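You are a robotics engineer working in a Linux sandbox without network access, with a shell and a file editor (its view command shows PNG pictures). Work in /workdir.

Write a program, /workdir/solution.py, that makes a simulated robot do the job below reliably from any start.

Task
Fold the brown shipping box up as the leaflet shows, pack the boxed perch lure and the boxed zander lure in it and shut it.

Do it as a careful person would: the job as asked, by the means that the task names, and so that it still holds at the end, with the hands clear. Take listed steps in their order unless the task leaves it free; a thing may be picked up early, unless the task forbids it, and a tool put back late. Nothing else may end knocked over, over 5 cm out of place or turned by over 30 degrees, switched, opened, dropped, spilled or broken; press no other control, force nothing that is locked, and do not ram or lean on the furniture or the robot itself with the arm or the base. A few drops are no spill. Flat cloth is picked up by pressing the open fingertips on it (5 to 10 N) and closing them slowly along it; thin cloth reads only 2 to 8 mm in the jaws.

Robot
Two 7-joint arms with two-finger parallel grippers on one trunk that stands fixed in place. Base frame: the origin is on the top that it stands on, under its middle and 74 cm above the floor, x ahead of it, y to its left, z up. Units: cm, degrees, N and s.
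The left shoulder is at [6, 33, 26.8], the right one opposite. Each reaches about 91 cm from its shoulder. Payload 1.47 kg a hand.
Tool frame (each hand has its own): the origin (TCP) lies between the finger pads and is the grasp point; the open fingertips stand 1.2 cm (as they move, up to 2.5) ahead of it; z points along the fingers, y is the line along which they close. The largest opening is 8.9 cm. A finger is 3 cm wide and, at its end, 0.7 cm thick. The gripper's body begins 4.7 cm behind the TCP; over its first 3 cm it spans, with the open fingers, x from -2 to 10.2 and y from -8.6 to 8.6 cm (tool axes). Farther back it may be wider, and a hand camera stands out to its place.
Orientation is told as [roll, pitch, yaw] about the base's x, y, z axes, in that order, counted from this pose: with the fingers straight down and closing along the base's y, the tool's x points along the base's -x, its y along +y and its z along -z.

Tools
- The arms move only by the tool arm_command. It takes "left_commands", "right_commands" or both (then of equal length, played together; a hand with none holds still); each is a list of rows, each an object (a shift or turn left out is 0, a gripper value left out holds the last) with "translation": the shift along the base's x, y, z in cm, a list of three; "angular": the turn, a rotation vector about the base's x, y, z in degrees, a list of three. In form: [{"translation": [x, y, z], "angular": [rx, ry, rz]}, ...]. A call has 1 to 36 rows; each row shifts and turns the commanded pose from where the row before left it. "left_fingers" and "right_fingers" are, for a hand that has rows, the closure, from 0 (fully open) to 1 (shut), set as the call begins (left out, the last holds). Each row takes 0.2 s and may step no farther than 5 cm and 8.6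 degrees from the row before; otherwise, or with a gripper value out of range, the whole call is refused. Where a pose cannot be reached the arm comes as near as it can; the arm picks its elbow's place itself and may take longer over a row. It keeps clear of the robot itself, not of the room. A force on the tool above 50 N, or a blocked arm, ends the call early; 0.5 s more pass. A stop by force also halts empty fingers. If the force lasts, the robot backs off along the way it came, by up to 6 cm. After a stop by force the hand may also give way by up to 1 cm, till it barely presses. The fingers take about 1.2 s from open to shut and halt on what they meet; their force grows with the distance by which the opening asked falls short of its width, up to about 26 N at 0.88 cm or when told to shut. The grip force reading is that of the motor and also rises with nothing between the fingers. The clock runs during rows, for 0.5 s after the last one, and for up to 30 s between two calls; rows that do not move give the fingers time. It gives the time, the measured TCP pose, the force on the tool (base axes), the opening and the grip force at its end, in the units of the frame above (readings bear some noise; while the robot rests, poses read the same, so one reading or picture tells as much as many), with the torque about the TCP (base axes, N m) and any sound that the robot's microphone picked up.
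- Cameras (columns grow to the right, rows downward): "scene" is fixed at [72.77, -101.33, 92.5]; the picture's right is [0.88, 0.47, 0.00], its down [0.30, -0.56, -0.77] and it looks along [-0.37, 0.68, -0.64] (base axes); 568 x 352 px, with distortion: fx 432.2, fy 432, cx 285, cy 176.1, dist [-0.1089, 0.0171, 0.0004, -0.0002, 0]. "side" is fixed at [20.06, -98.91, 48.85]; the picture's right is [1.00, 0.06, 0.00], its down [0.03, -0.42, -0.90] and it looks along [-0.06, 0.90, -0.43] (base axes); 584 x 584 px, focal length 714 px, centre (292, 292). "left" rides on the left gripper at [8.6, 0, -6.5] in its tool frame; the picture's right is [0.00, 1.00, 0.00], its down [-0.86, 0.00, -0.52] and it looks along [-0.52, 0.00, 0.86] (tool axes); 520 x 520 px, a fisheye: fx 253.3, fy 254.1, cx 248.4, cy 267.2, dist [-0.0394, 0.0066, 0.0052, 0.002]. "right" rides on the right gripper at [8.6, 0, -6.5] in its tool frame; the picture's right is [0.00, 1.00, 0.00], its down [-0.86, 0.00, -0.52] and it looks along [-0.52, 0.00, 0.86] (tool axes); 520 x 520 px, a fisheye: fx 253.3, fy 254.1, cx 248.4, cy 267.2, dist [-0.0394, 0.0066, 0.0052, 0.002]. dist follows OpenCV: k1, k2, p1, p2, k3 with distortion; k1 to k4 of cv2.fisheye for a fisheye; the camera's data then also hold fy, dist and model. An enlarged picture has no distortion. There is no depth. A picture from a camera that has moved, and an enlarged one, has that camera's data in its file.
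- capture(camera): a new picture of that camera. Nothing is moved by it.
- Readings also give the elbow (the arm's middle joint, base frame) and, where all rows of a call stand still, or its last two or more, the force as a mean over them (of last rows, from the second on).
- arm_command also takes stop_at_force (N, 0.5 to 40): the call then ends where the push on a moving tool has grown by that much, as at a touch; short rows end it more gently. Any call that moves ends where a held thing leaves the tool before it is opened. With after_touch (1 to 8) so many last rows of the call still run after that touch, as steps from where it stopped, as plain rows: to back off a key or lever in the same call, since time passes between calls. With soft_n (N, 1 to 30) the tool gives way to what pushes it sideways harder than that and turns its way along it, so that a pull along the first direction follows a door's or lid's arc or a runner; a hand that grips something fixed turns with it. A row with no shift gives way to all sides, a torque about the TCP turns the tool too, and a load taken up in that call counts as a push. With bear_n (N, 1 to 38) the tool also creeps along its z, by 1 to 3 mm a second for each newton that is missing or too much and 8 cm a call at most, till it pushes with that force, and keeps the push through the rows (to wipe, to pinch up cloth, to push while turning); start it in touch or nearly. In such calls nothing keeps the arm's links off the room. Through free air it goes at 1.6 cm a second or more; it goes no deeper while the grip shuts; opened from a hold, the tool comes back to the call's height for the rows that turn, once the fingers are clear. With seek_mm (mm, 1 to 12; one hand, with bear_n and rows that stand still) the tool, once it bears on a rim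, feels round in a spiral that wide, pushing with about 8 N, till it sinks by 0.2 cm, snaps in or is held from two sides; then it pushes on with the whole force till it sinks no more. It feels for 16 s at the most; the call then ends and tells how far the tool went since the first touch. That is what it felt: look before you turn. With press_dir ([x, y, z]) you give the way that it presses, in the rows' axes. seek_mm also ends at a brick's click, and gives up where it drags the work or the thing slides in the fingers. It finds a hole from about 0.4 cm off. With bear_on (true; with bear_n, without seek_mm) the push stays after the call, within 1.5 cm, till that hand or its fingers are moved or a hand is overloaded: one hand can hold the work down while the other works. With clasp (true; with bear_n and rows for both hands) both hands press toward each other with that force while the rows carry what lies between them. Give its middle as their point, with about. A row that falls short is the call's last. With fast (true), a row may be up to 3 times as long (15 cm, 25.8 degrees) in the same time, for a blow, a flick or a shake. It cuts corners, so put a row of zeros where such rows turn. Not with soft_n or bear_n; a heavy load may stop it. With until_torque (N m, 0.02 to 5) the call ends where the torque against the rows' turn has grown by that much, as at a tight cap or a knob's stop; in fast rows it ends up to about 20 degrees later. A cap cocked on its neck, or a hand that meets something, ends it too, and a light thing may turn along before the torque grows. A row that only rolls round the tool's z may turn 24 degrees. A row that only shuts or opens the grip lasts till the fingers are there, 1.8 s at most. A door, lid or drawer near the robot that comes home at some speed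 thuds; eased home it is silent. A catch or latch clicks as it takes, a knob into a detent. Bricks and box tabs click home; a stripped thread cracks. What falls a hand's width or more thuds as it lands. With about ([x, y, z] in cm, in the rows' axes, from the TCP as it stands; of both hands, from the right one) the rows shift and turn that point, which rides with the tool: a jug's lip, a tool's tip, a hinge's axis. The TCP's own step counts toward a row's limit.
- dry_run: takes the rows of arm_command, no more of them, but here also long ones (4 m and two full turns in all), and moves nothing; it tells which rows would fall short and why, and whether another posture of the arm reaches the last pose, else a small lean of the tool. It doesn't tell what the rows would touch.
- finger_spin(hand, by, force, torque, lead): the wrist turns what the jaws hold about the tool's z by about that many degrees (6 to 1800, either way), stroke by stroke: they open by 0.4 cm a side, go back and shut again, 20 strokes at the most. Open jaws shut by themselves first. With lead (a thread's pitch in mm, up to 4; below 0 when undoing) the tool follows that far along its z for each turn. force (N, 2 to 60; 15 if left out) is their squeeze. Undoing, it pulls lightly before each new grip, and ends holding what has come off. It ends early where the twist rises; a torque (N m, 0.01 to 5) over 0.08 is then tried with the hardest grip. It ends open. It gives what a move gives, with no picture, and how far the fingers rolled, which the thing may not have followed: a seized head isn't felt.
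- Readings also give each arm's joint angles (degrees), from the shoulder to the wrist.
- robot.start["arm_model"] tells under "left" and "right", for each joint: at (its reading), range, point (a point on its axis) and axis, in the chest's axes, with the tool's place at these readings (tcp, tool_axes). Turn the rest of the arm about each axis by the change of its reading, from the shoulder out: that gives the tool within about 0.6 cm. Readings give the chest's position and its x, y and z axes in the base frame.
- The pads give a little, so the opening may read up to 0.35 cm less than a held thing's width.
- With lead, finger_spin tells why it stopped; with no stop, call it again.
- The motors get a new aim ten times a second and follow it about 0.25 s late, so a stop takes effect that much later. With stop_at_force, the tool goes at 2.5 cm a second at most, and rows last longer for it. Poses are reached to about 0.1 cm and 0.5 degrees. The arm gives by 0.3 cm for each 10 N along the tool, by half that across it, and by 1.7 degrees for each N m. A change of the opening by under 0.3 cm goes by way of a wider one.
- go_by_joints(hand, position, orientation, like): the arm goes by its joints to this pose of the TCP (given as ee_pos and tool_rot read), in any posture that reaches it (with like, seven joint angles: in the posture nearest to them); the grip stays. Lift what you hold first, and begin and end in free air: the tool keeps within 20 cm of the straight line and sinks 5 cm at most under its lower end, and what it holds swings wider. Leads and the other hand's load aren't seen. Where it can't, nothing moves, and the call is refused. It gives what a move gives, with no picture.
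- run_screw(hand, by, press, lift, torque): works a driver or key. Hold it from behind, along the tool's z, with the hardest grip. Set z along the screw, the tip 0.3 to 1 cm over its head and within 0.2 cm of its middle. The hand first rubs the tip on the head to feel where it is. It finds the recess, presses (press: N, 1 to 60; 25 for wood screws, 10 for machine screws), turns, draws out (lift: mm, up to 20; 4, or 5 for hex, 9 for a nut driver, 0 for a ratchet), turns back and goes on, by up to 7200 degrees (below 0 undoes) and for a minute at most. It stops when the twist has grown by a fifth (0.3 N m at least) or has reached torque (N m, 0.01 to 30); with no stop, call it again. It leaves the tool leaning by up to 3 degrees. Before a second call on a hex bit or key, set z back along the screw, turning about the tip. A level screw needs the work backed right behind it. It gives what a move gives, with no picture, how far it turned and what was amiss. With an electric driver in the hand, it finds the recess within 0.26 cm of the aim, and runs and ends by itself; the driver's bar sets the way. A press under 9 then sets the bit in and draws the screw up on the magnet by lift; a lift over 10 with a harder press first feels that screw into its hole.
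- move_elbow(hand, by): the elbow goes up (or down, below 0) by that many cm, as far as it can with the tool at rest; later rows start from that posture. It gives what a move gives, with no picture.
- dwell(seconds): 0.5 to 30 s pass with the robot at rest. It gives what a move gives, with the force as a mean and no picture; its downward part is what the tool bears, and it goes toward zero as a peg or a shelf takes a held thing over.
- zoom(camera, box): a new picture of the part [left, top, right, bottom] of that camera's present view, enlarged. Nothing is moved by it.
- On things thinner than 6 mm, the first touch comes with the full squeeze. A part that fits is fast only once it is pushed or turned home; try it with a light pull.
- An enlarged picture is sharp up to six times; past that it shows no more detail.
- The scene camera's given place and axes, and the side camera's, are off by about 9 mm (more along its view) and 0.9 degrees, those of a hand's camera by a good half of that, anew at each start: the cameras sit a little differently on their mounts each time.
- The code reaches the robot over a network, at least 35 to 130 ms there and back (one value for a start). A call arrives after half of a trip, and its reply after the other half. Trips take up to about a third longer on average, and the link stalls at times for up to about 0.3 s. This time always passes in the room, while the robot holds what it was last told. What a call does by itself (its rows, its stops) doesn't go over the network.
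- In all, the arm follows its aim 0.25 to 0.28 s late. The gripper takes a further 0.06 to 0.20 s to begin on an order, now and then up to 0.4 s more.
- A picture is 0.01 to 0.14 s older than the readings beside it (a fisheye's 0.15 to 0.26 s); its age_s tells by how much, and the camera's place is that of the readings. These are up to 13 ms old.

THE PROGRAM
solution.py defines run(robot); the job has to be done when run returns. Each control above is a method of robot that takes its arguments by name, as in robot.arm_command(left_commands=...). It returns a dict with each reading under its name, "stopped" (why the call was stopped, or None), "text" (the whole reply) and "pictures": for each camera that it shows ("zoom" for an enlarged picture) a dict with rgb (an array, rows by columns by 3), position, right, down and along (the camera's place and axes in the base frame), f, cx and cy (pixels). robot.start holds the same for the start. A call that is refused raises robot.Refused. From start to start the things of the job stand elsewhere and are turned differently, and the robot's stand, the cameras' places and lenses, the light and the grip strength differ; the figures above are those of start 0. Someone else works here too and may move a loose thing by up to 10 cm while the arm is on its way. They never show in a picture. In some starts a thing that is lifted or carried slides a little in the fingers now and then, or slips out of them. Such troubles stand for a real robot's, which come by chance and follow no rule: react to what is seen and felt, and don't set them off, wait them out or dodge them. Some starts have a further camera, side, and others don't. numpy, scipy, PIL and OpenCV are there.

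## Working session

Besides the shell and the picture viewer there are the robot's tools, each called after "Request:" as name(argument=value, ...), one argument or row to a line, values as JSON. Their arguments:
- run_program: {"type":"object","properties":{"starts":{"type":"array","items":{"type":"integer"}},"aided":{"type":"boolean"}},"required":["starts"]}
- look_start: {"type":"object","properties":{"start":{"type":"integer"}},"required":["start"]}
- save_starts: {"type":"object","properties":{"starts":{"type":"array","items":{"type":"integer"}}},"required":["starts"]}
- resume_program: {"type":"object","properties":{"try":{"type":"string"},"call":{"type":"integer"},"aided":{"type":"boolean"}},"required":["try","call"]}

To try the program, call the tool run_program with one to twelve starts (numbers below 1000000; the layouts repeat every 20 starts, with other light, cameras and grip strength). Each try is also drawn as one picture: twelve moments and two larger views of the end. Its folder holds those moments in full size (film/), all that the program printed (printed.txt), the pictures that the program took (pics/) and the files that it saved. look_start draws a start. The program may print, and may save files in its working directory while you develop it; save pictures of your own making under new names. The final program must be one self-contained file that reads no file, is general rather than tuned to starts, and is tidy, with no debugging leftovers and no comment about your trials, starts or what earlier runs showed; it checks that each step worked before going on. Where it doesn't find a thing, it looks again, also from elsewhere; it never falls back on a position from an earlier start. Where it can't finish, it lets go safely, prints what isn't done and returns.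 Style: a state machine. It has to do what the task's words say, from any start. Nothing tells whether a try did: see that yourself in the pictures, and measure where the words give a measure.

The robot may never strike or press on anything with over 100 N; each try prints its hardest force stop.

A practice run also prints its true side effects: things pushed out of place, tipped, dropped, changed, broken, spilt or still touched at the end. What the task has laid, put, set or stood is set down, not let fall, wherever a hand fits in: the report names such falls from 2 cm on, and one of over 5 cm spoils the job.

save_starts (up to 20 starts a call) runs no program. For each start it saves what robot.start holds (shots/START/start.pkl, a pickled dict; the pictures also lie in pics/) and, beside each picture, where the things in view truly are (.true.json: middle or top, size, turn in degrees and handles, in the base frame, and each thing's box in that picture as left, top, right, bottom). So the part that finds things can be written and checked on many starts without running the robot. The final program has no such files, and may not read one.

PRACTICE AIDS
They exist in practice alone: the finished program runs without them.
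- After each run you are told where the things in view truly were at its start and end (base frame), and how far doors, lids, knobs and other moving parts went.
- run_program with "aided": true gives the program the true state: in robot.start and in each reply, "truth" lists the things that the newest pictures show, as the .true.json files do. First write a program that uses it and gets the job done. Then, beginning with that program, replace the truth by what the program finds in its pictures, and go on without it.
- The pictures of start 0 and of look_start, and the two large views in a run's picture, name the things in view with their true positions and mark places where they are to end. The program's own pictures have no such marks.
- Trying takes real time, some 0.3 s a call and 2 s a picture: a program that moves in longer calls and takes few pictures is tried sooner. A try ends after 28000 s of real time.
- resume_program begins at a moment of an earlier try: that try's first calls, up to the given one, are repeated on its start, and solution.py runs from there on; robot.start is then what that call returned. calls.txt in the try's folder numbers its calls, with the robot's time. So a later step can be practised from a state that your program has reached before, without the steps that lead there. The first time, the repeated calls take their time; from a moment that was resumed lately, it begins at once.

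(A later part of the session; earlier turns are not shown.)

Request:
run_program(
  starts=[1012,1013,1014,1015,1016,1017,1018,1019,1020,1021,1022,1024],
)

```text
start 1012: the program ran to its end; ended at 1229 s after 611 calls; force stops 0; side effects: none; picture: runs/085_start1012/film.png
truly, at the start (base frame, cm): brown shipping box middle [24.4, -8.3, 0.2], turned 58.0 degrees; boxed perch lure middle [36.8, 33.8, 1.9], turned 154.0 degrees; brown shipping box inside top [24.2, -8.2, 0.3], turned 58.0 degrees; boxed zander lure middle [33.0, 26.1, 1.9], turned 154.0 degrees; brown shipping box right front ear middle [38.8, -2.5, 0.2], turned to -0.0 degrees (shut 90.0, open 0.0); order board middle [33.4, 26.8, 0.6], turned 154.0 degrees; brown shipping box right side middle [30.9, 2.3, 0.2], turned to -0.0 degrees (shut 90.0, open 0.0); boxed roach lure middle [29.2, 18.3, 1.9], turned 154.0 degrees; brown shipping box front wall middle [32.7, -13.4, 0.2], turned to -0.0 degrees (shut 90.0, open 0.0); brown shipping box wall top middle [35.5, -15.1, 0.2], turned to -0.0 degrees (shut 90.0, open 0.0); brown shipping box inner wall middle [38.4, -16.9, 0.2], turned to -0.0 degrees (shut 90.0, open 0.0); brown shipping box right back ear middle [23.0, 7.2, 0.2], turned to 0.0 degrees (shut 90.0, open 0.0); brown shipping box back wall middle [16.1, -3.2, 0.2], turned to -0.0 degrees (shut 90.0, open 0.0); brown shipping box left front ear middle [25.8, -23.7, 0.2], turned to -0.0 degrees (shut 90.0, open 0.0); brown shipping box left side middle [17.8, -18.9, 0.2], turned to -0.0 degrees (shut 90.0, open 0.0); brown shipping box right lid wing middle [13.8, 11.3, 0.2], turned to 0.0 degrees (shut 90.0, open 0.0)
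truly, at the end (base frame, cm): brown shipping box middle [42.4, -8.5, 0.2], turned 169.0 degrees; brown shipping box inside top [42.4, -8.6, 0.3], turned 169.0 degrees; boxed zander lure middle [41.7, -11.9, 1.3], turned 169.0 degrees; brown shipping box wall top middle [43.6, -2.2, 6.3], turned to 80.2 degrees (shut 90.0, open 0.0); brown shipping box lid middle [42.3, -9.2, 6.4], turned to 91.2 degrees (shut 90.0, open 0.0); brown shipping box lid flap middle [43.5, -3.0, 3.9], turned to 88.6 degrees (shut 90.0, open 0.0); brown shipping box inner wall middle [43.6, -2.6, 3.4], turned to 99.0 degrees (shut 90.0, open 0.0); brown shipping box front wall middle [43.7, -1.9, 3.2], turned to 89.6 degrees (shut 90.0, open 0.0); brown shipping box right front ear middle [37.2, -1.0, 3.2], turned to 89.6 degrees (shut 90.0, open 0.0); brown shipping box back wall middle [41.1, -15.1, 3.2], turned to 87.9 degrees (shut 90.0, open 0.0); brown shipping box right back ear middle [34.8, -13.4, 3.2], turned to 89.5 degrees (shut 90.0, open 0.0); brown shipping box left back ear middle [47.5, -15.9, 3.2], turned to 89.5 degrees (shut 90.0, open 0.0); brown shipping box right lid wing middle [33.6, -7.1, 4.1], turned to 91.6 degrees (shut 90.0, open 0.0); brown shipping box left lid wing middle [51.1, -10.5, 4.1], turned to 90.2 degrees (shut 90.0, open 0.0); brown shipping box right side middle [33.1, -6.6, 3.2], turned to 89.2 degrees (shut 90.0, open 0.0); brown shipping box left side middle [51.6, -10.3, 3.2], turned to 89.6 degrees (shut 90.0, open 0.0)
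truly, parts that move: brown shipping box right front ear turns from 90 (shut) to 0 (open) degrees: -0 at the start, -38.4 to 154.4 on the way, 89.6 at the end; brown shipping box right side turns from 90 (shut) to 0 (open) degrees: -0 at the start, -0 to 149.6 on the way, 89.2 at the end; brown shipping box front wall turns from 90 (shut) to 0 (open) degrees: -0 at the start, -0.1 to 90.5 on the way, 89.6 at the end; brown shipping box wall top turns from 90 (shut) to 0 (open) degrees: -0 at the start, -0 to 91.1 on the way, 80.2 at the end; brown shipping box inner wall turns from 90 (shut) to 0 (open) degrees: -0 at the start, -0 to 111.2 on the way, 99 at the end; brown shipping box right back ear turns from 90 (shut) to 0 (open) degrees: 0 at the start, -38.3 to 153.7 on the way, 89.5 at the end; brown shipping box back wall turns from 90 (shut) to 0 (open) degrees: -0 at the start, -1.2 to 90.5 on the way, 87.9 at the end; brown shipping box left front ear turns from 90 (shut) to 0 (open) degrees: -0 at the start, -27.2 to 153.5 on the way, 89.6 at the end
Done: raise the right side.
Done: raise the left side.
Done: fold the right back ear in.
Done: fold the left back ear in.
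Done: fold the left front ear in.
Done: fold the right front ear in.
Done: roll the front wall over.
Not done yet: lock the front wall.
Done: lock the front wall firmly.
Done: crease the flap.
Done: crease the right wing.
Done: crease the left wing.
Done: raise the back wall.
Done: pack the perch lure.
Setback: the left arm cannot go there.
Done: pack the zander lure.
Done: shut the lid.
The box is folded, packed and shut.

start 1013: the program ran to its end; ended at 1276 s after 643 calls; force stops 0; side effects: none; picture: runs/085_start1013/film.png
truly, at the start (base frame, cm): brown shipping box middle [12.2, -18.0, 0.2], turned 14.0 degrees; boxed perch lure middle [16.0, -50.7, 1.9], turned 101.0 degrees; brown shipping box inside top [12.1, -17.8, 0.3], turned 14.0 degrees; boxed zander lure middle [7.6, -52.4, 1.9], turned 101.0 degrees; boxed roach lure middle [-0.9, -54.0, 1.9], turned 101.0 degrees; order board middle [8.3, -52.2, 0.6], turned 101.0 degrees; shipping box leaflet middle [51.2, -25.3, 13.3], turned -91.0 degrees; brown shipping box right back ear middle [22.0, -6.1, 0.2], turned to 0.0 degrees (shut 90.0, open 0.0); brown shipping box right side middle [24.3, -15.1, 0.2], turned to -0.0 degrees (shut 90.0, open 0.0); brown shipping box right lid wing middle [18.4, 3.3, 0.2], turned to 0.0 degrees (shut 90.0, open 0.0); brown shipping box inner wall middle [16.1, -34.0, 0.2], turned to 0.0 degrees (shut 90.0, open 0.0); brown shipping box right front ear middle [26.4, -24.1, 0.2], turned to -0.0 degrees (shut 90.0, open 0.0); brown shipping box left front ear middle [2.3, -30.0, 0.2], turned to -0.0 degrees (shut 90.0, open 0.0); brown shipping box wall top middle [15.3, -30.8, 0.2], turned to 0.0 degrees (shut 90.0, open 0.0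); brown shipping box front wall middle [14.5, -27.5, 0.2], turned to -0.0 degrees (shut 90.0, open 0.0)
truly, at the end (base frame, cm): brown shipping box middle [27.1, -2.6, 0.2], turned -180.0 degrees; boxed perch lure middle [27.3, -0.2, 1.3], turned -180.0 degrees; brown shipping box inside top [27.1, -2.7, 0.3], turned -180.0 degrees; boxed zander lure middle [27.3, -6.0, 1.3], turned -180.0 degrees; brown shipping box wall top middle [27.1, 3.8, 6.3], turned to 83.6 degrees (shut 90.0, open 0.0); brown shipping box lid middle [27.1, -3.3, 6.3], turned to 91.4 degrees (shut 90.0, open 0.0); brown shipping box lid flap middle [27.1, 2.9, 3.8], turned to 88.4 degrees (shut 90.0, open 0.0); brown shipping box inner wall middle [27.1, 3.4, 3.3], turned to 95.7 degrees (shut 90.0, open 0.0); brown shipping box front wall middle [27.1, 4.1, 3.2], turned to 89.6 degrees (shut 90.0, open 0.0); brown shipping box left front ear middle [33.5, 3.8, 3.2], turned to 89.6 degrees (shut 90.0, open 0.0); brown shipping box right front ear middle [20.6, 3.7, 3.2], turned to 89.6 degrees (shut 90.0, open 0.0); brown shipping box back wall middle [27.2, -9.4, 3.2], turned to 87.9 degrees (shut 90.0, open 0.0); brown shipping box right back ear middle [20.7, -9.0, 3.2], turned to 89.6 degrees (shut 90.0, open 0.0); brown shipping box left lid wing middle [36.1, -2.9, 4.1], turned to 90.2 degrees (shut 90.0, open 0.0); brown shipping box right lid wing middle [18.2, -3.0, 4.1], turned to 90.0 degrees (shut 90.0, open 0.0); brown shipping box left side middle [36.5, -2.5, 3.2], turned to 90.0 degrees (shut 90.0, open 0.0)
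truly, parts that move: brown shipping box right back ear turns from 90 (shut) to 0 (open) degrees: 0 at the start, -31 to 150.7 on the way, 89.6 at the end; brown shipping box right side turns from 90 (shut) to 0 (open) degrees: -0 at the start, -0 to 147.9 on the way, 89.2 at the end; brown shipping box right lid wing turns from 90 (shut) to 0 (open) degrees: 0 at the start, 0 to 157.1 on the way, 90 at the end; brown shipping box inner wall turns from 90 (shut) to 0 (open) degrees: 0 at the start, 0 to 109.1 on the way, 95.7 at the end; brown shipping box right front ear turns from 90 (shut) to 0 (open) degrees: -0 at the start, -31.1 to 150.6 on the way, 89.6 at the end; brown shipping box left front ear turns from 90 (shut) to 0 (open) degrees: -0 at the start, -46.5 to 150.6 on the way, 89.6 at the end; brown shipping box wall top turns from 90 (shut) to 0 (open) degrees: 0 at the start, 0 to 98 on the way, 83.6 at the end; brown shipping box front wall turns from 90 (shut) to 0 (open) degrees: -0 at the start, -0 to 90.5 on the way, 89.6 at the end
Done: raise the right side.
Done: raise the left side.
Done: fold the left back ear in.
Done: fold the left front ear in.
Done: fold the right back ear in.
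Done: fold the right front ear in.
Done: roll the front wall over.
Done: lock the front wall.
Done: crease the left wing.
Done: crease the flap.
Done: crease the right wing.
Done: raise the back wall.
Setback: the right arm cannot go there.
Done: pack the perch lure.
Setback: the right arm cannot go there.
Done: pack the zander lure.
Done: shut the lid.
The box is folded, packed and shut.

start 1014: the program ran to its end; ended at 1287 s after 625 calls; force stops 0; side effects: none; picture: runs/085_start1014/film.png
truly, at the start (base frame, cm): brown shipping box middle [18.2, 15.4, 0.2], turned 146.0 degrees; boxed perch lure middle [-0.3, 49.3, 1.9], turned -89.0 degrees; brown shipping box inside top [18.1, 15.2, 0.3], turned 146.0 degrees; boxed zander lure middle [8.3, 49.5, 1.9], turned -89.0 degrees; brown shipping box left front ear middle [33.7, 16.1, 0.2], turned to -0.0 degrees (shut 90.0, open 0.0); brown shipping box left side middle [28.5, 8.4, 0.2], turned to -0.0 degrees (shut 90.0, open 0.0); brown shipping box left back ear middle [23.3, 0.7, 0.2], turned to 0.0 degrees (shut 90.0, open 0.0); order board middle [7.5, 49.5, 0.6], turned -89.0 degrees; boxed roach lure middle [16.9, 49.7, 1.9], turned -89.0 degrees; brown shipping box front wall middle [23.6, 23.5, 0.2], turned to -0.0 degrees (shut 90.0, open 0.0); brown shipping box wall top middle [25.5, 26.3, 0.2], turned to 0.0 degrees (shut 90.0, open 0.0); brown shipping box inner wall middle [27.3, 29.0, 0.2], turned to 0.0 degrees (shut 90.0, open 0.0); brown shipping box left lid wing middle [16.7, -6.8, 0.2], turned to 0.0 degrees (shut 90.0, open 0.0); brown shipping box back wall middle [12.7, 7.3, 0.2], turned to -0.0 degrees (shut 90.0, open 0.0)
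truly, at the end (base frame, cm): brown shipping box middle [27.0, 5.9, 0.2], turned -4.0 degrees; boxed perch lure middle [27.0, 3.4, 1.3], turned -4.0 degrees; brown shipping box inside top [27.0, 6.1, 0.3], turned -4.0 degrees; boxed zander lure middle [27.4, 9.5, 1.3], turned -4.0 degrees; brown shipping box wall top middle [26.5, -0.4, 6.3], turned to 83.2 degrees (shut 90.0, open 0.0); brown shipping box lid middle [27.1, 6.6, 6.3], turned to 91.4 degrees (shut 90.0, open 0.0); brown shipping box lid flap middle [26.6, 0.4, 3.8], turned to 88.4 degrees (shut 90.0, open 0.0); brown shipping box inner wall middle [26.6, -0.1, 3.3], turned to 96.1 degrees (shut 90.0, open 0.0); brown shipping box front wall middle [26.5, -0.8, 3.2], turned to 89.6 degrees (shut 90.0, open 0.0); brown shipping box right front ear middle [33.0, -0.9, 3.2], turned to 89.6 degrees (shut 90.0, open 0.0); brown shipping box back wall middle [27.5, 12.6, 3.2], turned to 87.9 degrees (shut 90.0, open 0.0); brown shipping box left front ear middle [20.1, 0.1, 3.2], turned to 89.6 degrees (shut 90.0, open 0.0); brown shipping box right back ear middle [33.9, 11.7, 3.2], turned to 89.5 degrees (shut 90.0, open 0.0); brown shipping box left back ear middle [21.0, 12.7, 3.2], turned to 89.5 degrees (shut 90.0, open 0.0); brown shipping box right lid wing middle [35.9, 5.6, 4.1], turned to 90.9 degrees (shut 90.0, open 0.0); brown shipping box left lid wing middle [18.2, 6.9, 4.1], turned to 91.9 degrees (shut 90.0, open 0.0)
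truly, parts that move: brown shipping box left front ear turns from 90 (shut) to 0 (open) degrees: -0 at the start, -36.9 to 149.9 on the way, 89.6 at the end; brown shipping box left side turns from 90 (shut) to 0 (open) degrees: -0 at the start, -0 to 149.3 on the way, 89.3 at the end; brown shipping box left back ear turns from 90 (shut) to 0 (open) degrees: 0 at the start, -36.9 to 147.3 on the way, 89.5 at the end; brown shipping box front wall turns from 90 (shut) to 0 (open) degrees: -0 at the start, -0 to 90.5 on the way, 89.6 at the end; brown shipping box wall top turns from 90 (shut) to 0 (open) degrees: 0 at the start, 0 to 98.2 on the way, 83.2 at the end; brown shipping box inner wall turns from 90 (shut) to 0 (open) degrees: 0 at the start, 0 to 109.7 on the way, 96.1 at the end; brown shipping box left lid wing turns from 90 (shut) to 0 (open) degrees: 0 at the start, -0.1 to 159.7 on the way, 91.9 at the end; brown shipping box back wall turns from 90 (shut) to 0 (open) degrees: -0 at the start, -0.6 to 90.5 on the way, 87.9 at the end
Done: raise the left side.
Done: raise the right side.
Done: fold the left front ear in.
Done: fold the right front ear in.
Done: fold the left back ear in.
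Done: fold the right back ear in.
Done: roll the front wall over.
Done: lock the front wall.
Done: crease the right wing.
Done: crease the flap.
Done: crease the left wing.
Done: raise the back wall.
Done: pack the perch lure.
Setback: the left arm cannot go there.
Done: pack the zander lure.
Done: shut the lid.
The box is folded, packed and shut.

start 1015: the program ran to its end; ended at 1130 s after 540 calls; force stops 0; side effects: none; picture: runs/085_start1015/film.png
truly, at the start (base frame, cm): brown shipping box middle [33.1, 11.2, 0.2], turned 95.0 degrees; boxed perch lure middle [35.6, 51.5, 1.9], turned 107.0 degrees; brown shipping box inside top [33.0, 11.2, 0.3], turned 95.0 degrees; boxed zander lure middle [27.4, 48.9, 1.9], turned 107.0 degrees; brown shipping box wall top middle [46.2, 12.3, 0.2], turned to -0.0 degrees (shut 90.0, open 0.0); brown shipping box front wall middle [42.8, 12.0, 0.2], turned to -0.0 degrees (shut 90.0, open 0.0); brown shipping box inner wall middle [49.5, 12.6, 0.2], turned to -0.0 degrees (shut 90.0, open 0.0); brown shipping box left front ear middle [43.4, -0.4, 0.2], turned to -0.0 degrees (shut 90.0, open 0.0); brown shipping box left side middle [34.2, -1.2, 0.2], turned to -0.0 degrees (shut 90.0, open 0.0); brown shipping box right front ear middle [41.3, 24.4, 0.2], turned to -0.0 degrees (shut 90.0, open 0.0); order board middle [28.2, 49.1, 0.6], turned 107.0 degrees; brown shipping box right side middle [32.1, 23.6, 0.2], turned to -0.0 degrees (shut 90.0, open 0.0); brown shipping box back wall middle [23.4, 10.3, 0.2], turned to -0.0 degrees (shut 90.0, open 0.0); boxed roach lure middle [19.2, 46.3, 1.9], turned 107.0 degrees; brown shipping box left back ear middle [25.0, -2.0, 0.2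], turned to 0.0 degrees (shut 90.0, open 0.0); brown shipping box right back ear middle [22.8, 22.8, 0.2], turned to 0.0 degrees (shut 90.0, open 0.0)
truly, at the end (base frame, cm): brown shipping box middle [39.1, 3.0, 0.2], turned -175.0 degrees; boxed perch lure middle [38.9, 5.3, 1.3], turned 4.0 degrees; brown shipping box inside top [39.1, 2.8, 0.3], turned -175.0 degrees; boxed zander lure middle [39.4, -0.4, 1.3], turned -175.0 degrees; brown shipping box wall top middle [38.6, 9.3, 6.3], turned to 84.8 degrees (shut 90.0, open 0.0); brown shipping box lid flap middle [38.6, 8.5, 3.8], turned to 88.4 degrees (shut 90.0, open 0.0); brown shipping box lid middle [39.1, 2.3, 6.3], turned to 91.4 degrees (shut 90.0, open 0.0); brown shipping box inner wall middle [38.6, 8.9, 3.3], turned to 94.5 degrees (shut 90.0, open 0.0); brown shipping box front wall middle [38.5, 9.6, 3.2], turned to 89.6 degrees (shut 90.0, open 0.0); brown shipping box right front ear middle [32.1, 8.8, 3.2], turned to 89.6 degrees (shut 90.0, open 0.0); brown shipping box left front ear middle [45.0, 9.8, 3.2], turned to 89.6 degrees (shut 90.0, open 0.0); brown shipping box back wall middle [39.6, -3.8, 3.2], turned to 87.9 degrees (shut 90.0, open 0.0); brown shipping box right back ear middle [33.1, -3.9, 3.2], turned to 89.5 degrees (shut 90.0, open 0.0); brown shipping box left back ear middle [46.0, -2.8, 3.2], turned to 89.5 degrees (shut 90.0, open 0.0); brown shipping box right lid wing middle [30.3, 1.9, 4.1], turned to 93.1 degrees (shut 90.0, open 0.0); brown shipping box left lid wing middle [48.0, 3.3, 4.1], turned to 90.9 degrees (shut 90.0, open 0.0)
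truly, parts that move: brown shipping box wall top turns from 90 (shut) to 0 (open) degrees: -0 at the start, -0 to 98.2 on the way, 84.8 at the end; brown shipping box front wall turns from 90 (shut) to 0 (open) degrees: -0 at the start, -0.1 to 90.4 on the way, 89.6 at the end; brown shipping box inner wall turns from 90 (shut) to 0 (open) degrees: -0 at the start, -0 to 109.4 on the way, 94.5 at the end; brown shipping box left front ear turns from 90 (shut) to 0 (open) degrees: -0 at the start, -45.3 to 152.4 on the way, 89.6 at the end; brown shipping box left side turns from 90 (shut) to 0 (open) degrees: -0 at the start, -0 to 151.3 on the way, 89.7 at the end; brown shipping box right front ear turns from 90 (shut) to 0 (open) degrees: -0 at the start, -46.4 to 153.2 on the way, 89.6 at the end; brown shipping box right side turns from 90 (shut) to 0 (open) degrees: -0 at the start, -0 to 151.6 on the way, 89.7 at the end; brown shipping box back wall turns from 90 (shut) to 0 (open) degrees: -0 at the start, -1 to 90.4 on the way, 87.9 at the end
Done: raise the right side.
Done: raise the left side.
Done: fold the left front ear in.
Done: fold the right back ear in.
Done: fold the left back ear in.
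Done: fold the right front ear in.
Done: roll the front wall over.
Done: lock the front wall.
Done: crease the flap.
Done: crease the right wing.
Done: crease the left wing.
Done: raise the back wall.
Done: pack the perch lure.
Done: pack the zander lure.
Done: shut the lid.
The box is folded, packed and shut.

start 1016: the program ran to its end; ended at 1242 s after 616 calls; force stops 0; side effects: none; picture: runs/085_start1016/film.png
truly, at the start (base frame, cm): brown shipping box middle [16.7, -14.1, 0.2], turned -20.0 degrees; boxed perch lure middle [8.6, -69.3, 1.9], turned -14.0 degrees; brown shipping box inside top [16.8, -13.9, 0.3], turned -20.0 degrees; boxed zander lure middle [10.7, -60.9, 1.9], turned -14.0 degrees; order board middle [10.5, -61.7, 0.6], turned -14.0 degrees; boxed roach lure middle [12.7, -52.6, 1.9], turned -14.0 degrees; shipping box leaflet middle [51.6, -13.5, 13.3], turned -86.0 degrees; brown shipping box right back ear middle [31.6, -9.7, 0.2], turned to 0.0 degrees (shut 90.0, open 0.0); brown shipping box right lid wing middle [33.9, 0.1, 0.2], turned to 0.0 degrees (shut 90.0, open 0.0); brown shipping box right side middle [28.4, -18.4, 0.2], turned to -0.0 degrees (shut 90.0, open 0.0); brown shipping box lid middle [23.3, 3.6, 0.2], turned to -0.0 degrees (shut 90.0, open 0.0); brown shipping box back wall middle [20.1, -5.0, 0.2], turned to -0.0 degrees (shut 90.0, open 0.0); brown shipping box lid flap middle [26.3, 11.8, 0.2], turned to -0.0 degrees (shut 90.0, open 0.0); brown shipping box right front ear middle [25.1, -27.1, 0.2], turned to -0.0 degrees (shut 90.0, open 0.0); brown shipping box inner wall middle [11.0, -29.5, 0.2], turned to 0.0 degrees (shut 90.0, open 0.0); brown shipping box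 left lid wing middle [12.9, 7.8, 0.2], turned to 0.0 degrees (shut 90.0, open 0.0)
truly, at the end (base frame, cm): brown shipping box middle [27.4, -1.9, 0.2], turned 180.0 degrees; boxed perch lure middle [27.5, 0.4, 1.3], turned 180.0 degrees; brown shipping box inside top [27.4, -2.1, 0.3], turned 180.0 degrees; boxed zander lure middle [27.5, -5.5, 1.3], turned 180.0 degrees; brown shipping box wall top middle [27.4, 4.4, 6.3], turned to 84.0 degrees (shut 90.0, open 0.0); brown shipping box lid middle [27.4, -2.7, 6.3], turned to 91.4 degrees (shut 90.0, open 0.0); brown shipping box lid flap middle [27.4, 3.6, 3.8], turned to 88.4 degrees (shut 90.0, open 0.0); brown shipping box inner wall middle [27.4, 4.0, 3.3], turned to 95.3 degrees (shut 90.0, open 0.0); brown shipping box front wall middle [27.4, 4.7, 3.2], turned to 89.6 degrees (shut 90.0, open 0.0); brown shipping box left front ear middle [33.9, 4.4, 3.2], turned to 89.6 degrees (shut 90.0, open 0.0); brown shipping box back wall middle [27.3, -8.7, 3.2], turned to 87.9 degrees (shut 90.0, open 0.0); brown shipping box right front ear middle [20.9, 4.4, 3.2], turned to 89.6 degrees (shut 90.0, open 0.0); brown shipping box left back ear middle [33.8, -8.3, 3.2], turned to 89.5 degrees (shut 90.0, open 0.0); brown shipping box right back ear middle [20.8, -8.2, 3.2], turned to 89.5 degrees (shut 90.0, open 0.0); brown shipping box left lid wing middle [36.3, -2.4, 4.1], turned to 90.3 degrees (shut 90.0, open 0.0); brown shipping box right lid wing middle [18.5, -2.3, 4.1], turned to 92.4 degrees (shut 90.0, open 0.0)
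truly, parts that move: brown shipping box right back ear turns from 90 (shut) to 0 (open) degrees: 0 at the start, -45.2 to 146.5 on the way, 89.5 at the end; brown shipping box right lid wing turns from 90 (shut) to 0 (open) degrees: 0 at the start, 0 to 160.8 on the way, 92.4 at the end; brown shipping box right side turns from 90 (shut) to 0 (open) degrees: -0 at the start, -0 to 151.4 on the way, 89.4 at the end; brown shipping box lid turns from 90 (shut) to 0 (open) degrees: -0 at the start, -5 to 91.4 on the way, 91.4 at the end; brown shipping box back wall turns from 90 (shut) to 0 (open) degrees: -0 at the start, -0.7 to 90.4 on the way, 87.9 at the end; brown shipping box lid flap turns from 90 (shut) to 0 (open) degrees: -0 at the start, -0 to 138.2 on the way, 88.4 at the end; brown shipping box right front ear turns from 90 (shut) to 0 (open) degrees: -0 at the start, -45.3 to 153 on the way, 89.6 at the end; brown shipping box inner wall turns from 90 (shut) to 0 (open) degrees: 0 at the start, 0 to 109.5 on the way, 95.3 at the end
Done: raise the right side.
Done: raise the left side.
Done: fold the right front ear in.
Done: fold the left front ear in.
Done: fold the left back ear in.
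Done: fold the right back ear in.
Done: roll the front wall over.
Done: lock the front wall.
Done: crease the flap.
Done: crease the right wing.
Done: crease the left wing.
Done: raise the back wall.
Done: pack the perch lure.
Done: pack the zander lure.
Done: shut the lid.
The box is folded, packed and shut.

start 1017: the program ran to its end; ended at 1199 s after 591 calls; force stops 0; side effects: none; picture: runs/085_start1017/film.png
truly, at the start (base frame, cm): brown shipping box middle [18.7, 4.0, 0.2], turned 140.0 degrees; boxed perch lure middle [36.3, 44.1, 1.9], turned 76.0 degrees; brown shipping box inside top [18.6, 3.8, 0.3], turned 140.0 degrees; boxed zander lure middle [27.9, 46.1, 1.9], turned 76.0 degrees; order board middle [28.7, 45.9, 0.6], turned 76.0 degrees; brown shipping box left front ear middle [34.2, 3.0, 0.2], turned to -0.0 degrees (shut 90.0, open 0.0); brown shipping box wall top middle [27.2, 14.0, 0.2], turned to 0.0 degrees (shut 90.0, open 0.0); brown shipping box inner wall middle [29.3, 16.5, 0.2], turned to 0.0 degrees (shut 90.0, open 0.0); brown shipping box left side middle [28.3, -4.1, 0.2], turned to -0.0 degrees (shut 90.0, open 0.0); brown shipping box front wall middle [25.0, 11.4, 0.2], turned to -0.0 degrees (shut 90.0, open 0.0); boxed roach lure middle [19.6, 48.1, 1.9], turned 76.0 degrees; brown shipping box left back ear middle [22.3, -11.1, 0.2], turned to 0.0 degrees (shut 90.0, open 0.0); brown shipping box right front ear middle [15.2, 19.1, 0.2], turned to -0.0 degrees (shut 90.0, open 0.0); brown shipping box back wall middle [12.5, -3.5, 0.2], turned to -0.0 degrees (shut 90.0, open 0.0); brown shipping box right side middle [9.2, 12.0, 0.2], turned to -0.0 degrees (shut 90.0, open 0.0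)
truly, at the end (base frame, cm): brown shipping box middle [29.8, -5.6, 0.2], turned 180.0 degrees; boxed perch lure middle [30.0, -3.3, 1.3], turned 180.0 degrees; brown shipping box inside top [29.8, -5.8, 0.3], turned 180.0 degrees; boxed zander lure middle [30.2, -9.0, 1.3], turned 179.0 degrees; brown shipping box wall top middle [29.9, 0.7, 6.3], turned to 83.4 degrees (shut 90.0, open 0.0); brown shipping box lid middle [29.8, -6.4, 6.3], turned to 91.4 degrees (shut 90.0, open 0.0); brown shipping box lid flap middle [29.9, -0.1, 3.8], turned to 88.4 degrees (shut 90.0, open 0.0); brown shipping box inner wall middle [29.9, 0.3, 3.3], turned to 95.8 degrees (shut 90.0, open 0.0); brown shipping box front wall middle [29.9, 1.0, 3.2], turned to 89.6 degrees (shut 90.0, open 0.0); brown shipping box back wall middle [29.8, -12.4, 3.2], turned to 87.9 degrees (shut 90.0, open 0.0); brown shipping box left front ear middle [36.4, 0.7, 3.2], turned to 89.6 degrees (shut 90.0, open 0.0); brown shipping box right front ear middle [23.4, 0.7, 3.2], turned to 89.6 degrees (shut 90.0, open 0.0); brown shipping box left back ear middle [36.3, -12.0, 3.2], turned to 89.6 degrees (shut 90.0, open 0.0); brown shipping box right back ear middle [23.3, -12.0, 3.2], turned to 89.5 degrees (shut 90.0, open 0.0); brown shipping box right lid wing middle [21.0, -6.0, 4.1], turned to 92.4 degrees (shut 90.0, open 0.0); brown shipping box left lid wing middle [38.7, -6.1, 4.1], turned to 91.0 degrees (shut 90.0, open 0.0)
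truly, parts that move: brown shipping box left front ear turns from 90 (shut) to 0 (open) degrees: -0 at the start, -37.7 to 155.2 on the way, 89.6 at the end; brown shipping box wall top turns from 90 (shut) to 0 (open) degrees: 0 at the start, 0 to 98.2 on the way, 83.4 at the end; brown shipping box inner wall turns from 90 (shut) to 0 (open) degrees: 0 at the start, 0 to 109.8 on the way, 95.8 at the end; brown shipping box left side turns from 90 (shut) to 0 (open) degrees: -0 at the start, -0 to 149.5 on the way, 89.2 at the end; brown shipping box front wall turns from 90 (shut) to 0 (open) degrees: -0 at the start, -0 to 90.4 on the way, 89.6 at the end; brown shipping box left back ear turns from 90 (shut) to 0 (open) degrees: 0 at the start, -37.6 to 152.4 on the way, 89.6 at the end; brown shipping box right front ear turns from 90 (shut) to 0 (open) degrees: -0 at the start, -48.7 to 150.8 on the way, 89.6 at the end; brown shipping box back wall turns from 90 (shut) to 0 (open) degrees: -0 at the start, -0.5 to 90.4 on the way, 87.9 at the end
Setback: the left arm cannot go there.
Done: raise the left side.
Done: raise the right side.
Done: fold the left front ear in.
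Done: fold the right front ear in.
Done: fold the left back ear in.
Done: fold the right back ear in.
Done: roll the front wall over.
Done: lock the front wall.
Done: crease the flap.
Done: crease the right wing.
Done: crease the left wing.
Done: raise the back wall.
Done: pack the perch lure.
Done: pack the zander lure.
Done: shut the lid.
The box is folded, packed and shut.

start 1018: the program ran to its end; ended at 1269 s after 616 calls; force stops 0; side effects: none; picture: runs/085_start1018/film.png
truly, at the start (base frame, cm): brown shipping box middle [3.8, 13.5, 0.2], turned 173.0 degrees; boxed perch lure middle [11.0, 49.7, 1.9], turned 27.0 degrees; brown shipping box inside top [3.8, 13.4, 0.3], turned 173.0 degrees; boxed zander lure middle [7.1, 57.4, 1.9], turned 27.0 degrees; boxed roach lure middle [3.2, 65.0, 1.9], turned 27.0 degrees; order board middle [7.5, 56.6, 0.6], turned 27.0 degrees; brown shipping box left back ear middle [15.1, 2.9, 0.2], turned to 0.0 degrees (shut 90.0, open 0.0); brown shipping box left side middle [16.2, 12.1, 0.2], turned to -0.0 degrees (shut 90.0, open 0.0); brown shipping box inner wall middle [5.7, 29.9, 0.2], turned to 0.0 degrees (shut 90.0, open 0.0); brown shipping box left lid wing middle [12.6, -6.9, 0.2], turned to 0.0 degrees (shut 90.0, open 0.0); brown shipping box left front ear middle [17.2, 21.3, 0.2], turned to -0.0 degrees (shut 90.0, open 0.0)
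truly, at the end (base frame, cm): brown shipping box middle [23.9, 0.4, 0.2], turned -176.0 degrees; boxed perch lure middle [24.0, 2.8, 1.3], turned -176.0 degrees; brown shipping box inside top [23.9, 0.2, 0.3], turned -176.0 degrees; boxed zander lure middle [24.2, -3.1, 1.3], turned 3.0 degrees; brown shipping box wall top middle [23.4, 6.7, 6.3], turned to 84.8 degrees (shut 90.0, open 0.0); brown shipping box lid middle [23.9, -0.3, 6.3], turned to 91.5 degrees (shut 90.0, open 0.0); brown shipping box lid flap middle [23.5, 5.9, 3.8], turned to 88.3 degrees (shut 90.0, open 0.0); brown shipping box inner wall middle [23.5, 6.4, 3.3], turned to 94.5 degrees (shut 90.0, open 0.0); brown shipping box front wall middle [23.4, 7.1, 3.2], turned to 89.6 degrees (shut 90.0, open 0.0); brown shipping box left front ear middle [29.9, 7.2, 3.2], turned to 89.6 degrees (shut 90.0, open 0.0); brown shipping box right front ear middle [17.0, 6.3, 3.2], turned to 89.6 degrees (shut 90.0, open 0.0); brown shipping box back wall middle [24.3, -6.4, 3.2], turned to 87.9 degrees (shut 90.0, open 0.0); brown shipping box left back ear middle [30.8, -5.5, 3.2], turned to 89.5 degrees (shut 90.0, open 0.0); brown shipping box right back ear middle [17.8, -6.4, 3.2], turned to 89.5 degrees (shut 90.0, open 0.0); brown shipping box left lid wing middle [32.8, 0.6, 4.1], turned to 90.1 degrees (shut 90.0, open 0.0); brown shipping box right lid wing middle [15.1, -0.6, 4.1], turned to 92.6 degrees (shut 90.0, open 0.0)
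truly, parts that move: brown shipping box left back ear turns from 90 (shut) to 0 (open) degrees: 0 at the start, -27.9 to 152 on the way, 89.5 at the end; brown shipping box left side turns from 90 (shut) to 0 (open) degrees: -0 at the start, -0 to 147 on the way, 89.6 at the end; brown shipping box inner wall turns from 90 (shut) to 0 (open) degrees: 0 at the start, 0 to 108.9 on the way, 94.5 at the end; brown shipping box left lid wing turns from 90 (shut) to 0 (open) degrees: 0 at the start, 0 to 160.4 on the way, 90.1 at the end; brown shipping box left front ear turns from 90 (shut) to 0 (open) degrees: -0 at the start, -27.9 to 152.6 on the way, 89.6 at the end; brown shipping box front wall turns from 90 (shut) to 0 (open) degrees: -0 at the start, -0.1 to 90.4 on the way, 89.6 at the end; brown shipping box wall top turns from 90 (shut) to 0 (open) degrees: 0 at the start, 0 to 98 on the way, 84.8 at the end; brown shipping box back wall turns from 90 (shut) to 0 (open) degrees: -0 at the start, -0.9 to 90.4 on the way, 87.9 at the end
Done: raise the left side.
Done: raise the right side.
Done: fold the right front ear in.
Done: fold the left front ear in.
Done: fold the left back ear in.
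Done: fold the right back ear in.
Done: roll the front wall over.
Done: lock the front wall.
Done: crease the right wing.
Done: crease the left wing.
Done: crease the flap.
Done: raise the back wall.
Done: pack the perch lure.
Setback: the left arm cannot go there.
Done: pack the zander lure.
Done: shut the lid.
The box is folded, packed and shut.

start 1019: the program ran to its end; ended at 1341 s after 660 calls; force stops 0; side effects: none; picture: runs/085_start1019/film.png
truly, at the start (base frame, cm): brown shipping box middle [16.3, 13.5, 0.2], turned 70.0 degrees; boxed perch lure middle [5.4, 50.8, 1.9], turned -95.0 degrees; brown shipping box inside top [16.1, 13.6, 0.3], turned 70.0 degrees; boxed zander lure middle [13.9, 50.0, 1.9], turned -95.0 degrees; brown shipping box inner wall middle [31.8, 8.0, 0.2], turned to -0.0 degrees (shut 90.0, open 0.0); brown shipping box wall top middle [28.6, 9.1, 0.2], turned to -0.0 degrees (shut 90.0, open 0.0); brown shipping box front wall middle [25.4, 10.2, 0.2], turned to -0.0 degrees (shut 90.0, open 0.0); brown shipping box right front ear middle [29.2, 22.1, 0.2], turned to -0.0 degrees (shut 90.0, open 0.0); brown shipping box left front ear middle [20.8, -1.3, 0.2], turned to -0.0 degrees (shut 90.0, open 0.0); boxed roach lure middle [22.5, 49.2, 1.9], turned -95.0 degrees; brown shipping box right side middle [20.5, 25.3, 0.2], turned to -0.0 degrees (shut 90.0, open 0.0); brown shipping box left side middle [12.1, 1.8, 0.2], turned to -0.0 degrees (shut 90.0, open 0.0); order board middle [13.1, 50.1, 0.6], turned -95.0 degrees; brown shipping box right back ear middle [11.8, 28.4, 0.2], turned to 0.0 degrees (shut 90.0, open 0.0)
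truly, at the end (base frame, cm): brown shipping box middle [29.9, -5.5, 0.2], turned -179.0 degrees; boxed perch lure middle [30.2, -3.0, 1.3], turned 1.0 degrees; brown shipping box inside top [29.9, -5.7, 0.3], turned -179.0 degrees; boxed zander lure middle [30.1, -8.7, 1.3], turned -179.0 degrees; brown shipping box wall top middle [29.8, 0.8, 6.3], turned to 83.3 degrees (shut 90.0, open 0.0); brown shipping box lid middle [29.9, -6.2, 6.3], turned to 91.5 degrees (shut 90.0, open 0.0); brown shipping box lid flap middle [29.8, 0.0, 3.8], turned to 88.3 degrees (shut 90.0, open 0.0); brown shipping box inner wall middle [29.8, 0.4, 3.3], turned to 96.0 degrees (shut 90.0, open 0.0); brown shipping box front wall middle [29.8, 1.2, 3.2], turned to 89.6 degrees (shut 90.0, open 0.0); brown shipping box left front ear middle [36.3, 0.9, 3.2], turned to 89.6 degrees (shut 90.0, open 0.0); brown shipping box back wall middle [29.9, -12.3, 3.2], turned to 87.9 degrees (shut 90.0, open 0.0); brown shipping box right front ear middle [23.3, 0.7, 3.2], turned to 89.6 degrees (shut 90.0, open 0.0); brown shipping box left back ear middle [36.4, -11.8, 3.2], turned to 89.5 degrees (shut 90.0, open 0.0); brown shipping box right back ear middle [23.5, -11.9, 3.2], turned to 89.5 degrees (shut 90.0, open 0.0); brown shipping box left lid wing middle [38.8, -5.8, 4.1], turned to 89.3 degrees (shut 90.0, open 0.0); brown shipping box right lid wing middle [21.0, -6.0, 4.1], turned to 91.5 degrees (shut 90.0, open 0.0)
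truly, parts that move: brown shipping box inner wall turns from 90 (shut) to 0 (open) degrees: -0 at the start, -0 to 108.9 on the way, 96 at the end; brown shipping box wall top turns from 90 (shut) to 0 (open) degrees: -0 at the start, -0 to 98.3 on the way, 83.3 at the end; brown shipping box front wall turns from 90 (shut) to 0 (open) degrees: -0 at the start, -0.4 to 90.5 on the way, 89.6 at the end; brown shipping box right front ear turns from 90 (shut) to 0 (open) degrees: -0 at the start, -49 to 147.5 on the way, 89.6 at the end; brown shipping box left front ear turns from 90 (shut) to 0 (open) degrees: -0 at the start, -40.3 to 152 on the way, 89.6 at the end; brown shipping box right side turns from 90 (shut) to 0 (open) degrees: -0 at the start, -0 to 152.3 on the way, 89.6 at the end; brown shipping box left side turns from 90 (shut) to 0 (open) degrees: -0 at the start, -0 to 150 on the way, 89.9 at the end; brown shipping box right back ear turns from 90 (shut) to 0 (open) degrees: 0 at the start, -49 to 148.7 on the way, 89.5 at the end
Done: raise the left side.
Done: raise the right side.
Done: fold the right front ear in.
Done: fold the right back ear in.
Done: fold the left back ear in.
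Done: fold the left front ear in.
Done: roll the front wall over.
Done: lock the front wall.
Done: crease the left wing.
Done: crease the flap.
Done: crease the right wing.
Done: raise the back wall.
Done: pack the perch lure.
Setback: the left arm cannot go there.
Setback: a hand met something on its way down.
Done: pack the zander lure.
Done: shut the lid.
The box is folded, packed and shut.

start 1020: the program ran to its end; ended at 1334 s after 669 calls; force stops 0; side effects: none; picture: runs/085_start1020/film.png
truly, at the start (base frame, cm): brown shipping box middle [17.8, -16.6, 0.2], turned 180.0 degrees; boxed perch lure middle [24.7, 21.2, 1.9], turned 1.0 degrees; brown shipping box inside top [17.8, -16.7, 0.3], turned 180.0 degrees; boxed zander lure middle [24.5, 29.7, 1.9], turned 1.0 degrees; brown shipping box left front ear middle [30.3, -7.3, 0.2], turned to -0.0 degrees (shut 90.0, open 0.0); brown shipping box left side middle [30.2, -16.6, 0.2], turned to -0.0 degrees (shut 90.0, open 0.0); order board middle [24.6, 28.9, 0.6], turned 1.0 degrees; boxed roach lure middle [24.4, 38.3, 1.9], turned 1.0 degrees; brown shipping box left back ear middle [30.2, -25.9, 0.2], turned to 0.0 degrees (shut 90.0, open 0.0); brown shipping box front wall middle [17.8, -6.8, 0.2], turned to -0.0 degrees (shut 90.0, open 0.0); brown shipping box wall top middle [17.8, -3.5, 0.2], turned to 0.0 degrees (shut 90.0, open 0.0); brown shipping box inner wall middle [17.8, -0.1, 0.2], turned to 0.0 degrees (shut 90.0, open 0.0); brown shipping box left lid wing middle [28.9, -35.8, 0.2], turned to 0.0 degrees (shut 90.0, open 0.0); brown shipping box back wall middle [17.7, -26.3, 0.2], turned to -0.0 degrees (shut 90.0, open 0.0)
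truly, at the end (base frame, cm): brown shipping box middle [30.0, -5.7, 0.2], turned 180.0 degrees; boxed perch lure middle [30.1, -3.4, 1.3], turned 0.0 degrees; brown shipping box inside top [30.0, -5.8, 0.3], turned 180.0 degrees; boxed zander lure middle [30.0, -9.2, 1.3], turned -180.0 degrees; brown shipping box wall top middle [30.0, 0.7, 6.3], turned to 80.1 degrees (shut 90.0, open 0.0); brown shipping box lid flap middle [30.0, -0.1, 3.9], turned to 89.0 degrees (shut 90.0, open 0.0); brown shipping box lid middle [30.0, -6.4, 6.4], turned to 90.8 degrees (shut 90.0, open 0.0); brown shipping box inner wall middle [30.0, 0.3, 3.4], turned to 99.1 degrees (shut 90.0, open 0.0); brown shipping box front wall middle [30.0, 1.0, 3.2], turned to 89.6 degrees (shut 90.0, open 0.0); brown shipping box left front ear middle [36.5, 0.7, 3.2], turned to 89.6 degrees (shut 90.0, open 0.0); brown shipping box back wall middle [30.0, -12.4, 3.2], turned to 87.8 degrees (shut 90.0, open 0.0); brown shipping box right front ear middle [23.5, 0.7, 3.2], turned to 89.6 degrees (shut 90.0, open 0.0); brown shipping box left back ear middle [36.5, -12.0, 3.2], turned to 89.5 degrees (shut 90.0, open 0.0); brown shipping box right back ear middle [23.5, -12.0, 3.2], turned to 89.5 degrees (shut 90.0, open 0.0); brown shipping box left lid wing middle [38.9, -6.0, 4.2], turned to 90.4 degrees (shut 90.0, open 0.0); brown shipping box left side middle [39.4, -5.7, 3.2], turned to 89.9 degrees (shut 90.0, open 0.0)
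truly, parts that move: brown shipping box left front ear turns from 90 (shut) to 0 (open) degrees: -0 at the start, -27.9 to 152.2 on the way, 89.6 at the end; brown shipping box left side turns from 90 (shut) to 0 (open) degrees: -0 at the start, -0 to 147.1 on the way, 89.9 at the end; brown shipping box left back ear turns from 90 (shut) to 0 (open) degrees: 0 at the start, -27.9 to 152.1 on the way, 89.5 at the end; brown shipping box front wall turns from 90 (shut) to 0 (open) degrees: -0 at the start, -0.1 to 90.5 on the way, 89.6 at the end; brown shipping box wall top turns from 90 (shut) to 0 (open) degrees: 0 at the start, -0.1 to 92.9 on the way, 80.1 at the end; brown shipping box inner wall turns from 90 (shut) to 0 (open) degrees: 0 at the start, 0 to 113.1 on the way, 99.1 at the end; brown shipping box left lid wing turns from 90 (shut) to 0 (open) degrees: 0 at the start, 0 to 161.4 on the way, 90.4 at the end; brown shipping box back wall turns from 90 (shut) to 0 (open) degrees: -0 at the start, -1 to 90.4 on the way, 87.8 at the end
Done: raise the left side.
Done: raise the right side.
Done: fold the left front ear in.
Done: fold the right front ear in.
Done: fold the right back ear in.
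Done: fold the left back ear in.
Done: roll the front wall over.
Not done yet: lock the front wall.
Done: lock the front wall firmly.
Done: crease the left wing.
Done: crease the right wing.
Done: crease the flap.
Done: raise the back wall.
Done: pack the perch lure.
Setback: stopped (right hand): the held thing left the tool; the commanded pose is now the measured one.
Done: pack the zander lure.
Done: shut the lid.
The box is folded, packed and shut.

start 1021: the program ran to its end; ended at 1179 s after 562 calls; force stops 0; side effects: none; picture: runs/085_start1021/film.png
truly, at the start (base frame, cm): brown shipping box middle [24.9, -8.4, 0.2], turned 80.0 degrees; boxed perch lure middle [29.8, 30.1, 1.9], turned 174.0 degrees; brown shipping box inside top [24.7, -8.3, 0.3], turned 80.0 degrees; boxed zander lure middle [28.9, 21.6, 1.9], turned 174.0 degrees; order board middle [29.0, 22.4, 0.6], turned 174.0 degrees; brown shipping box wall top middle [37.8, -10.7, 0.2], turned to -0.0 degrees (shut 90.0, open 0.0); brown shipping box front wall middle [34.5, -10.1, 0.2], turned to -0.0 degrees (shut 90.0, open 0.0); brown shipping box inner wall middle [41.1, -11.3, 0.2], turned to -0.0 degrees (shut 90.0, open 0.0); boxed roach lure middle [28.0, 13.0, 1.9], turned 174.0 degrees; brown shipping box left front ear middle [31.8, -22.3, 0.2], turned to -0.0 degrees (shut 90.0, open 0.0); brown shipping box right front ear middle [36.2, 2.2, 0.2], turned to -0.0 degrees (shut 90.0, open 0.0); brown shipping box left side middle [22.7, -20.6, 0.2], turned to -0.0 degrees (shut 90.0, open 0.0); brown shipping box right side middle [27.1, 3.9, 0.2], turned to -0.0 degrees (shut 90.0, open 0.0); brown shipping box back wall middle [15.3, -6.6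, 0.2], turned to -0.0 degrees (shut 90.0, open 0.0); brown shipping box left back ear middle [13.6, -19.0, 0.2], turned to 0.0 degrees (shut 90.0, open 0.0); brown shipping box right back ear middle [18.0, 5.5, 0.2], turned to 0.0 degrees (shut 90.0, open 0.0)
truly, at the end (base frame, cm): brown shipping box middle [42.1, -8.4, 0.2], turned 170.0 degrees; boxed perch lure middle [42.5, -6.0, 1.3], turned 170.0 degrees; brown shipping box inside top [42.1, -8.6, 0.3], turned 170.0 degrees; boxed zander lure middle [41.5, -11.8, 1.3], turned -11.0 degrees; brown shipping box wall top middle [43.3, -2.2, 6.3], turned to 81.7 degrees (shut 90.0, open 0.0); brown shipping box lid middle [42.0, -9.1, 6.3], turned to 91.3 degrees (shut 90.0, open 0.0); brown shipping box lid flap middle [43.1, -3.0, 3.8], turned to 88.5 degrees (shut 90.0, open 0.0); brown shipping box inner wall middle [43.2, -2.6, 3.3], turned to 97.5 degrees (shut 90.0, open 0.0); brown shipping box front wall middle [43.4, -1.9, 3.2], turned to 89.6 degrees (shut 90.0, open 0.0); brown shipping box left front ear middle [49.6, -3.4, 3.2], turned to 89.6 degrees (shut 90.0, open 0.0); brown shipping box right front ear middle [36.9, -1.0, 3.2], turned to 89.6 degrees (shut 90.0, open 0.0); brown shipping box back wall middle [40.9, -15.1, 3.2], turned to 87.9 degrees (shut 90.0, open 0.0); brown shipping box right back ear middle [34.6, -13.5, 3.2], turned to 89.6 degrees (shut 90.0, open 0.0); brown shipping box left back ear middle [47.3, -15.8, 3.2], turned to 89.5 degrees (shut 90.0, open 0.0); brown shipping box right lid wing middle [33.4, -7.2, 4.1], turned to 92.0 degrees (shut 90.0, open 0.0); brown shipping box left lid wing middle [50.8, -10.4, 4.1], turned to 90.7 degrees (shut 90.0, open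 0.0)
truly, parts that move: brown shipping box wall top turns from 90 (shut) to 0 (open) degrees: -0 at the start, -0 to 98 on the way, 81.7 at the end; brown shipping box front wall turns from 90 (shut) to 0 (open) degrees: -0 at the start, -0.1 to 90.5 on the way, 89.6 at the end; brown shipping box inner wall turns from 90 (shut) to 0 (open) degrees: -0 at the start, -0 to 109.5 on the way, 97.5 at the end; brown shipping box left front ear turns from 90 (shut) to 0 (open) degrees: -0 at the start, -46 to 149.7 on the way, 89.6 at the end; brown shipping box right front ear turns from 90 (shut) to 0 (open) degrees: -0 at the start, -35.5 to 152.6 on the way, 89.6 at the end; brown shipping box left side turns from 90 (shut) to 0 (open) degrees: -0 at the start, -0 to 151.5 on the way, 89.8 at the end; brown shipping box right side turns from 90 (shut) to 0 (open) degrees: -0 at the start, -0 to 148.9 on the way, 89.2 at the end; brown shipping box back wall turns from 90 (shut) to 0 (open) degrees: -0 at the start, -1 to 90.5 on the way, 87.9 at the end
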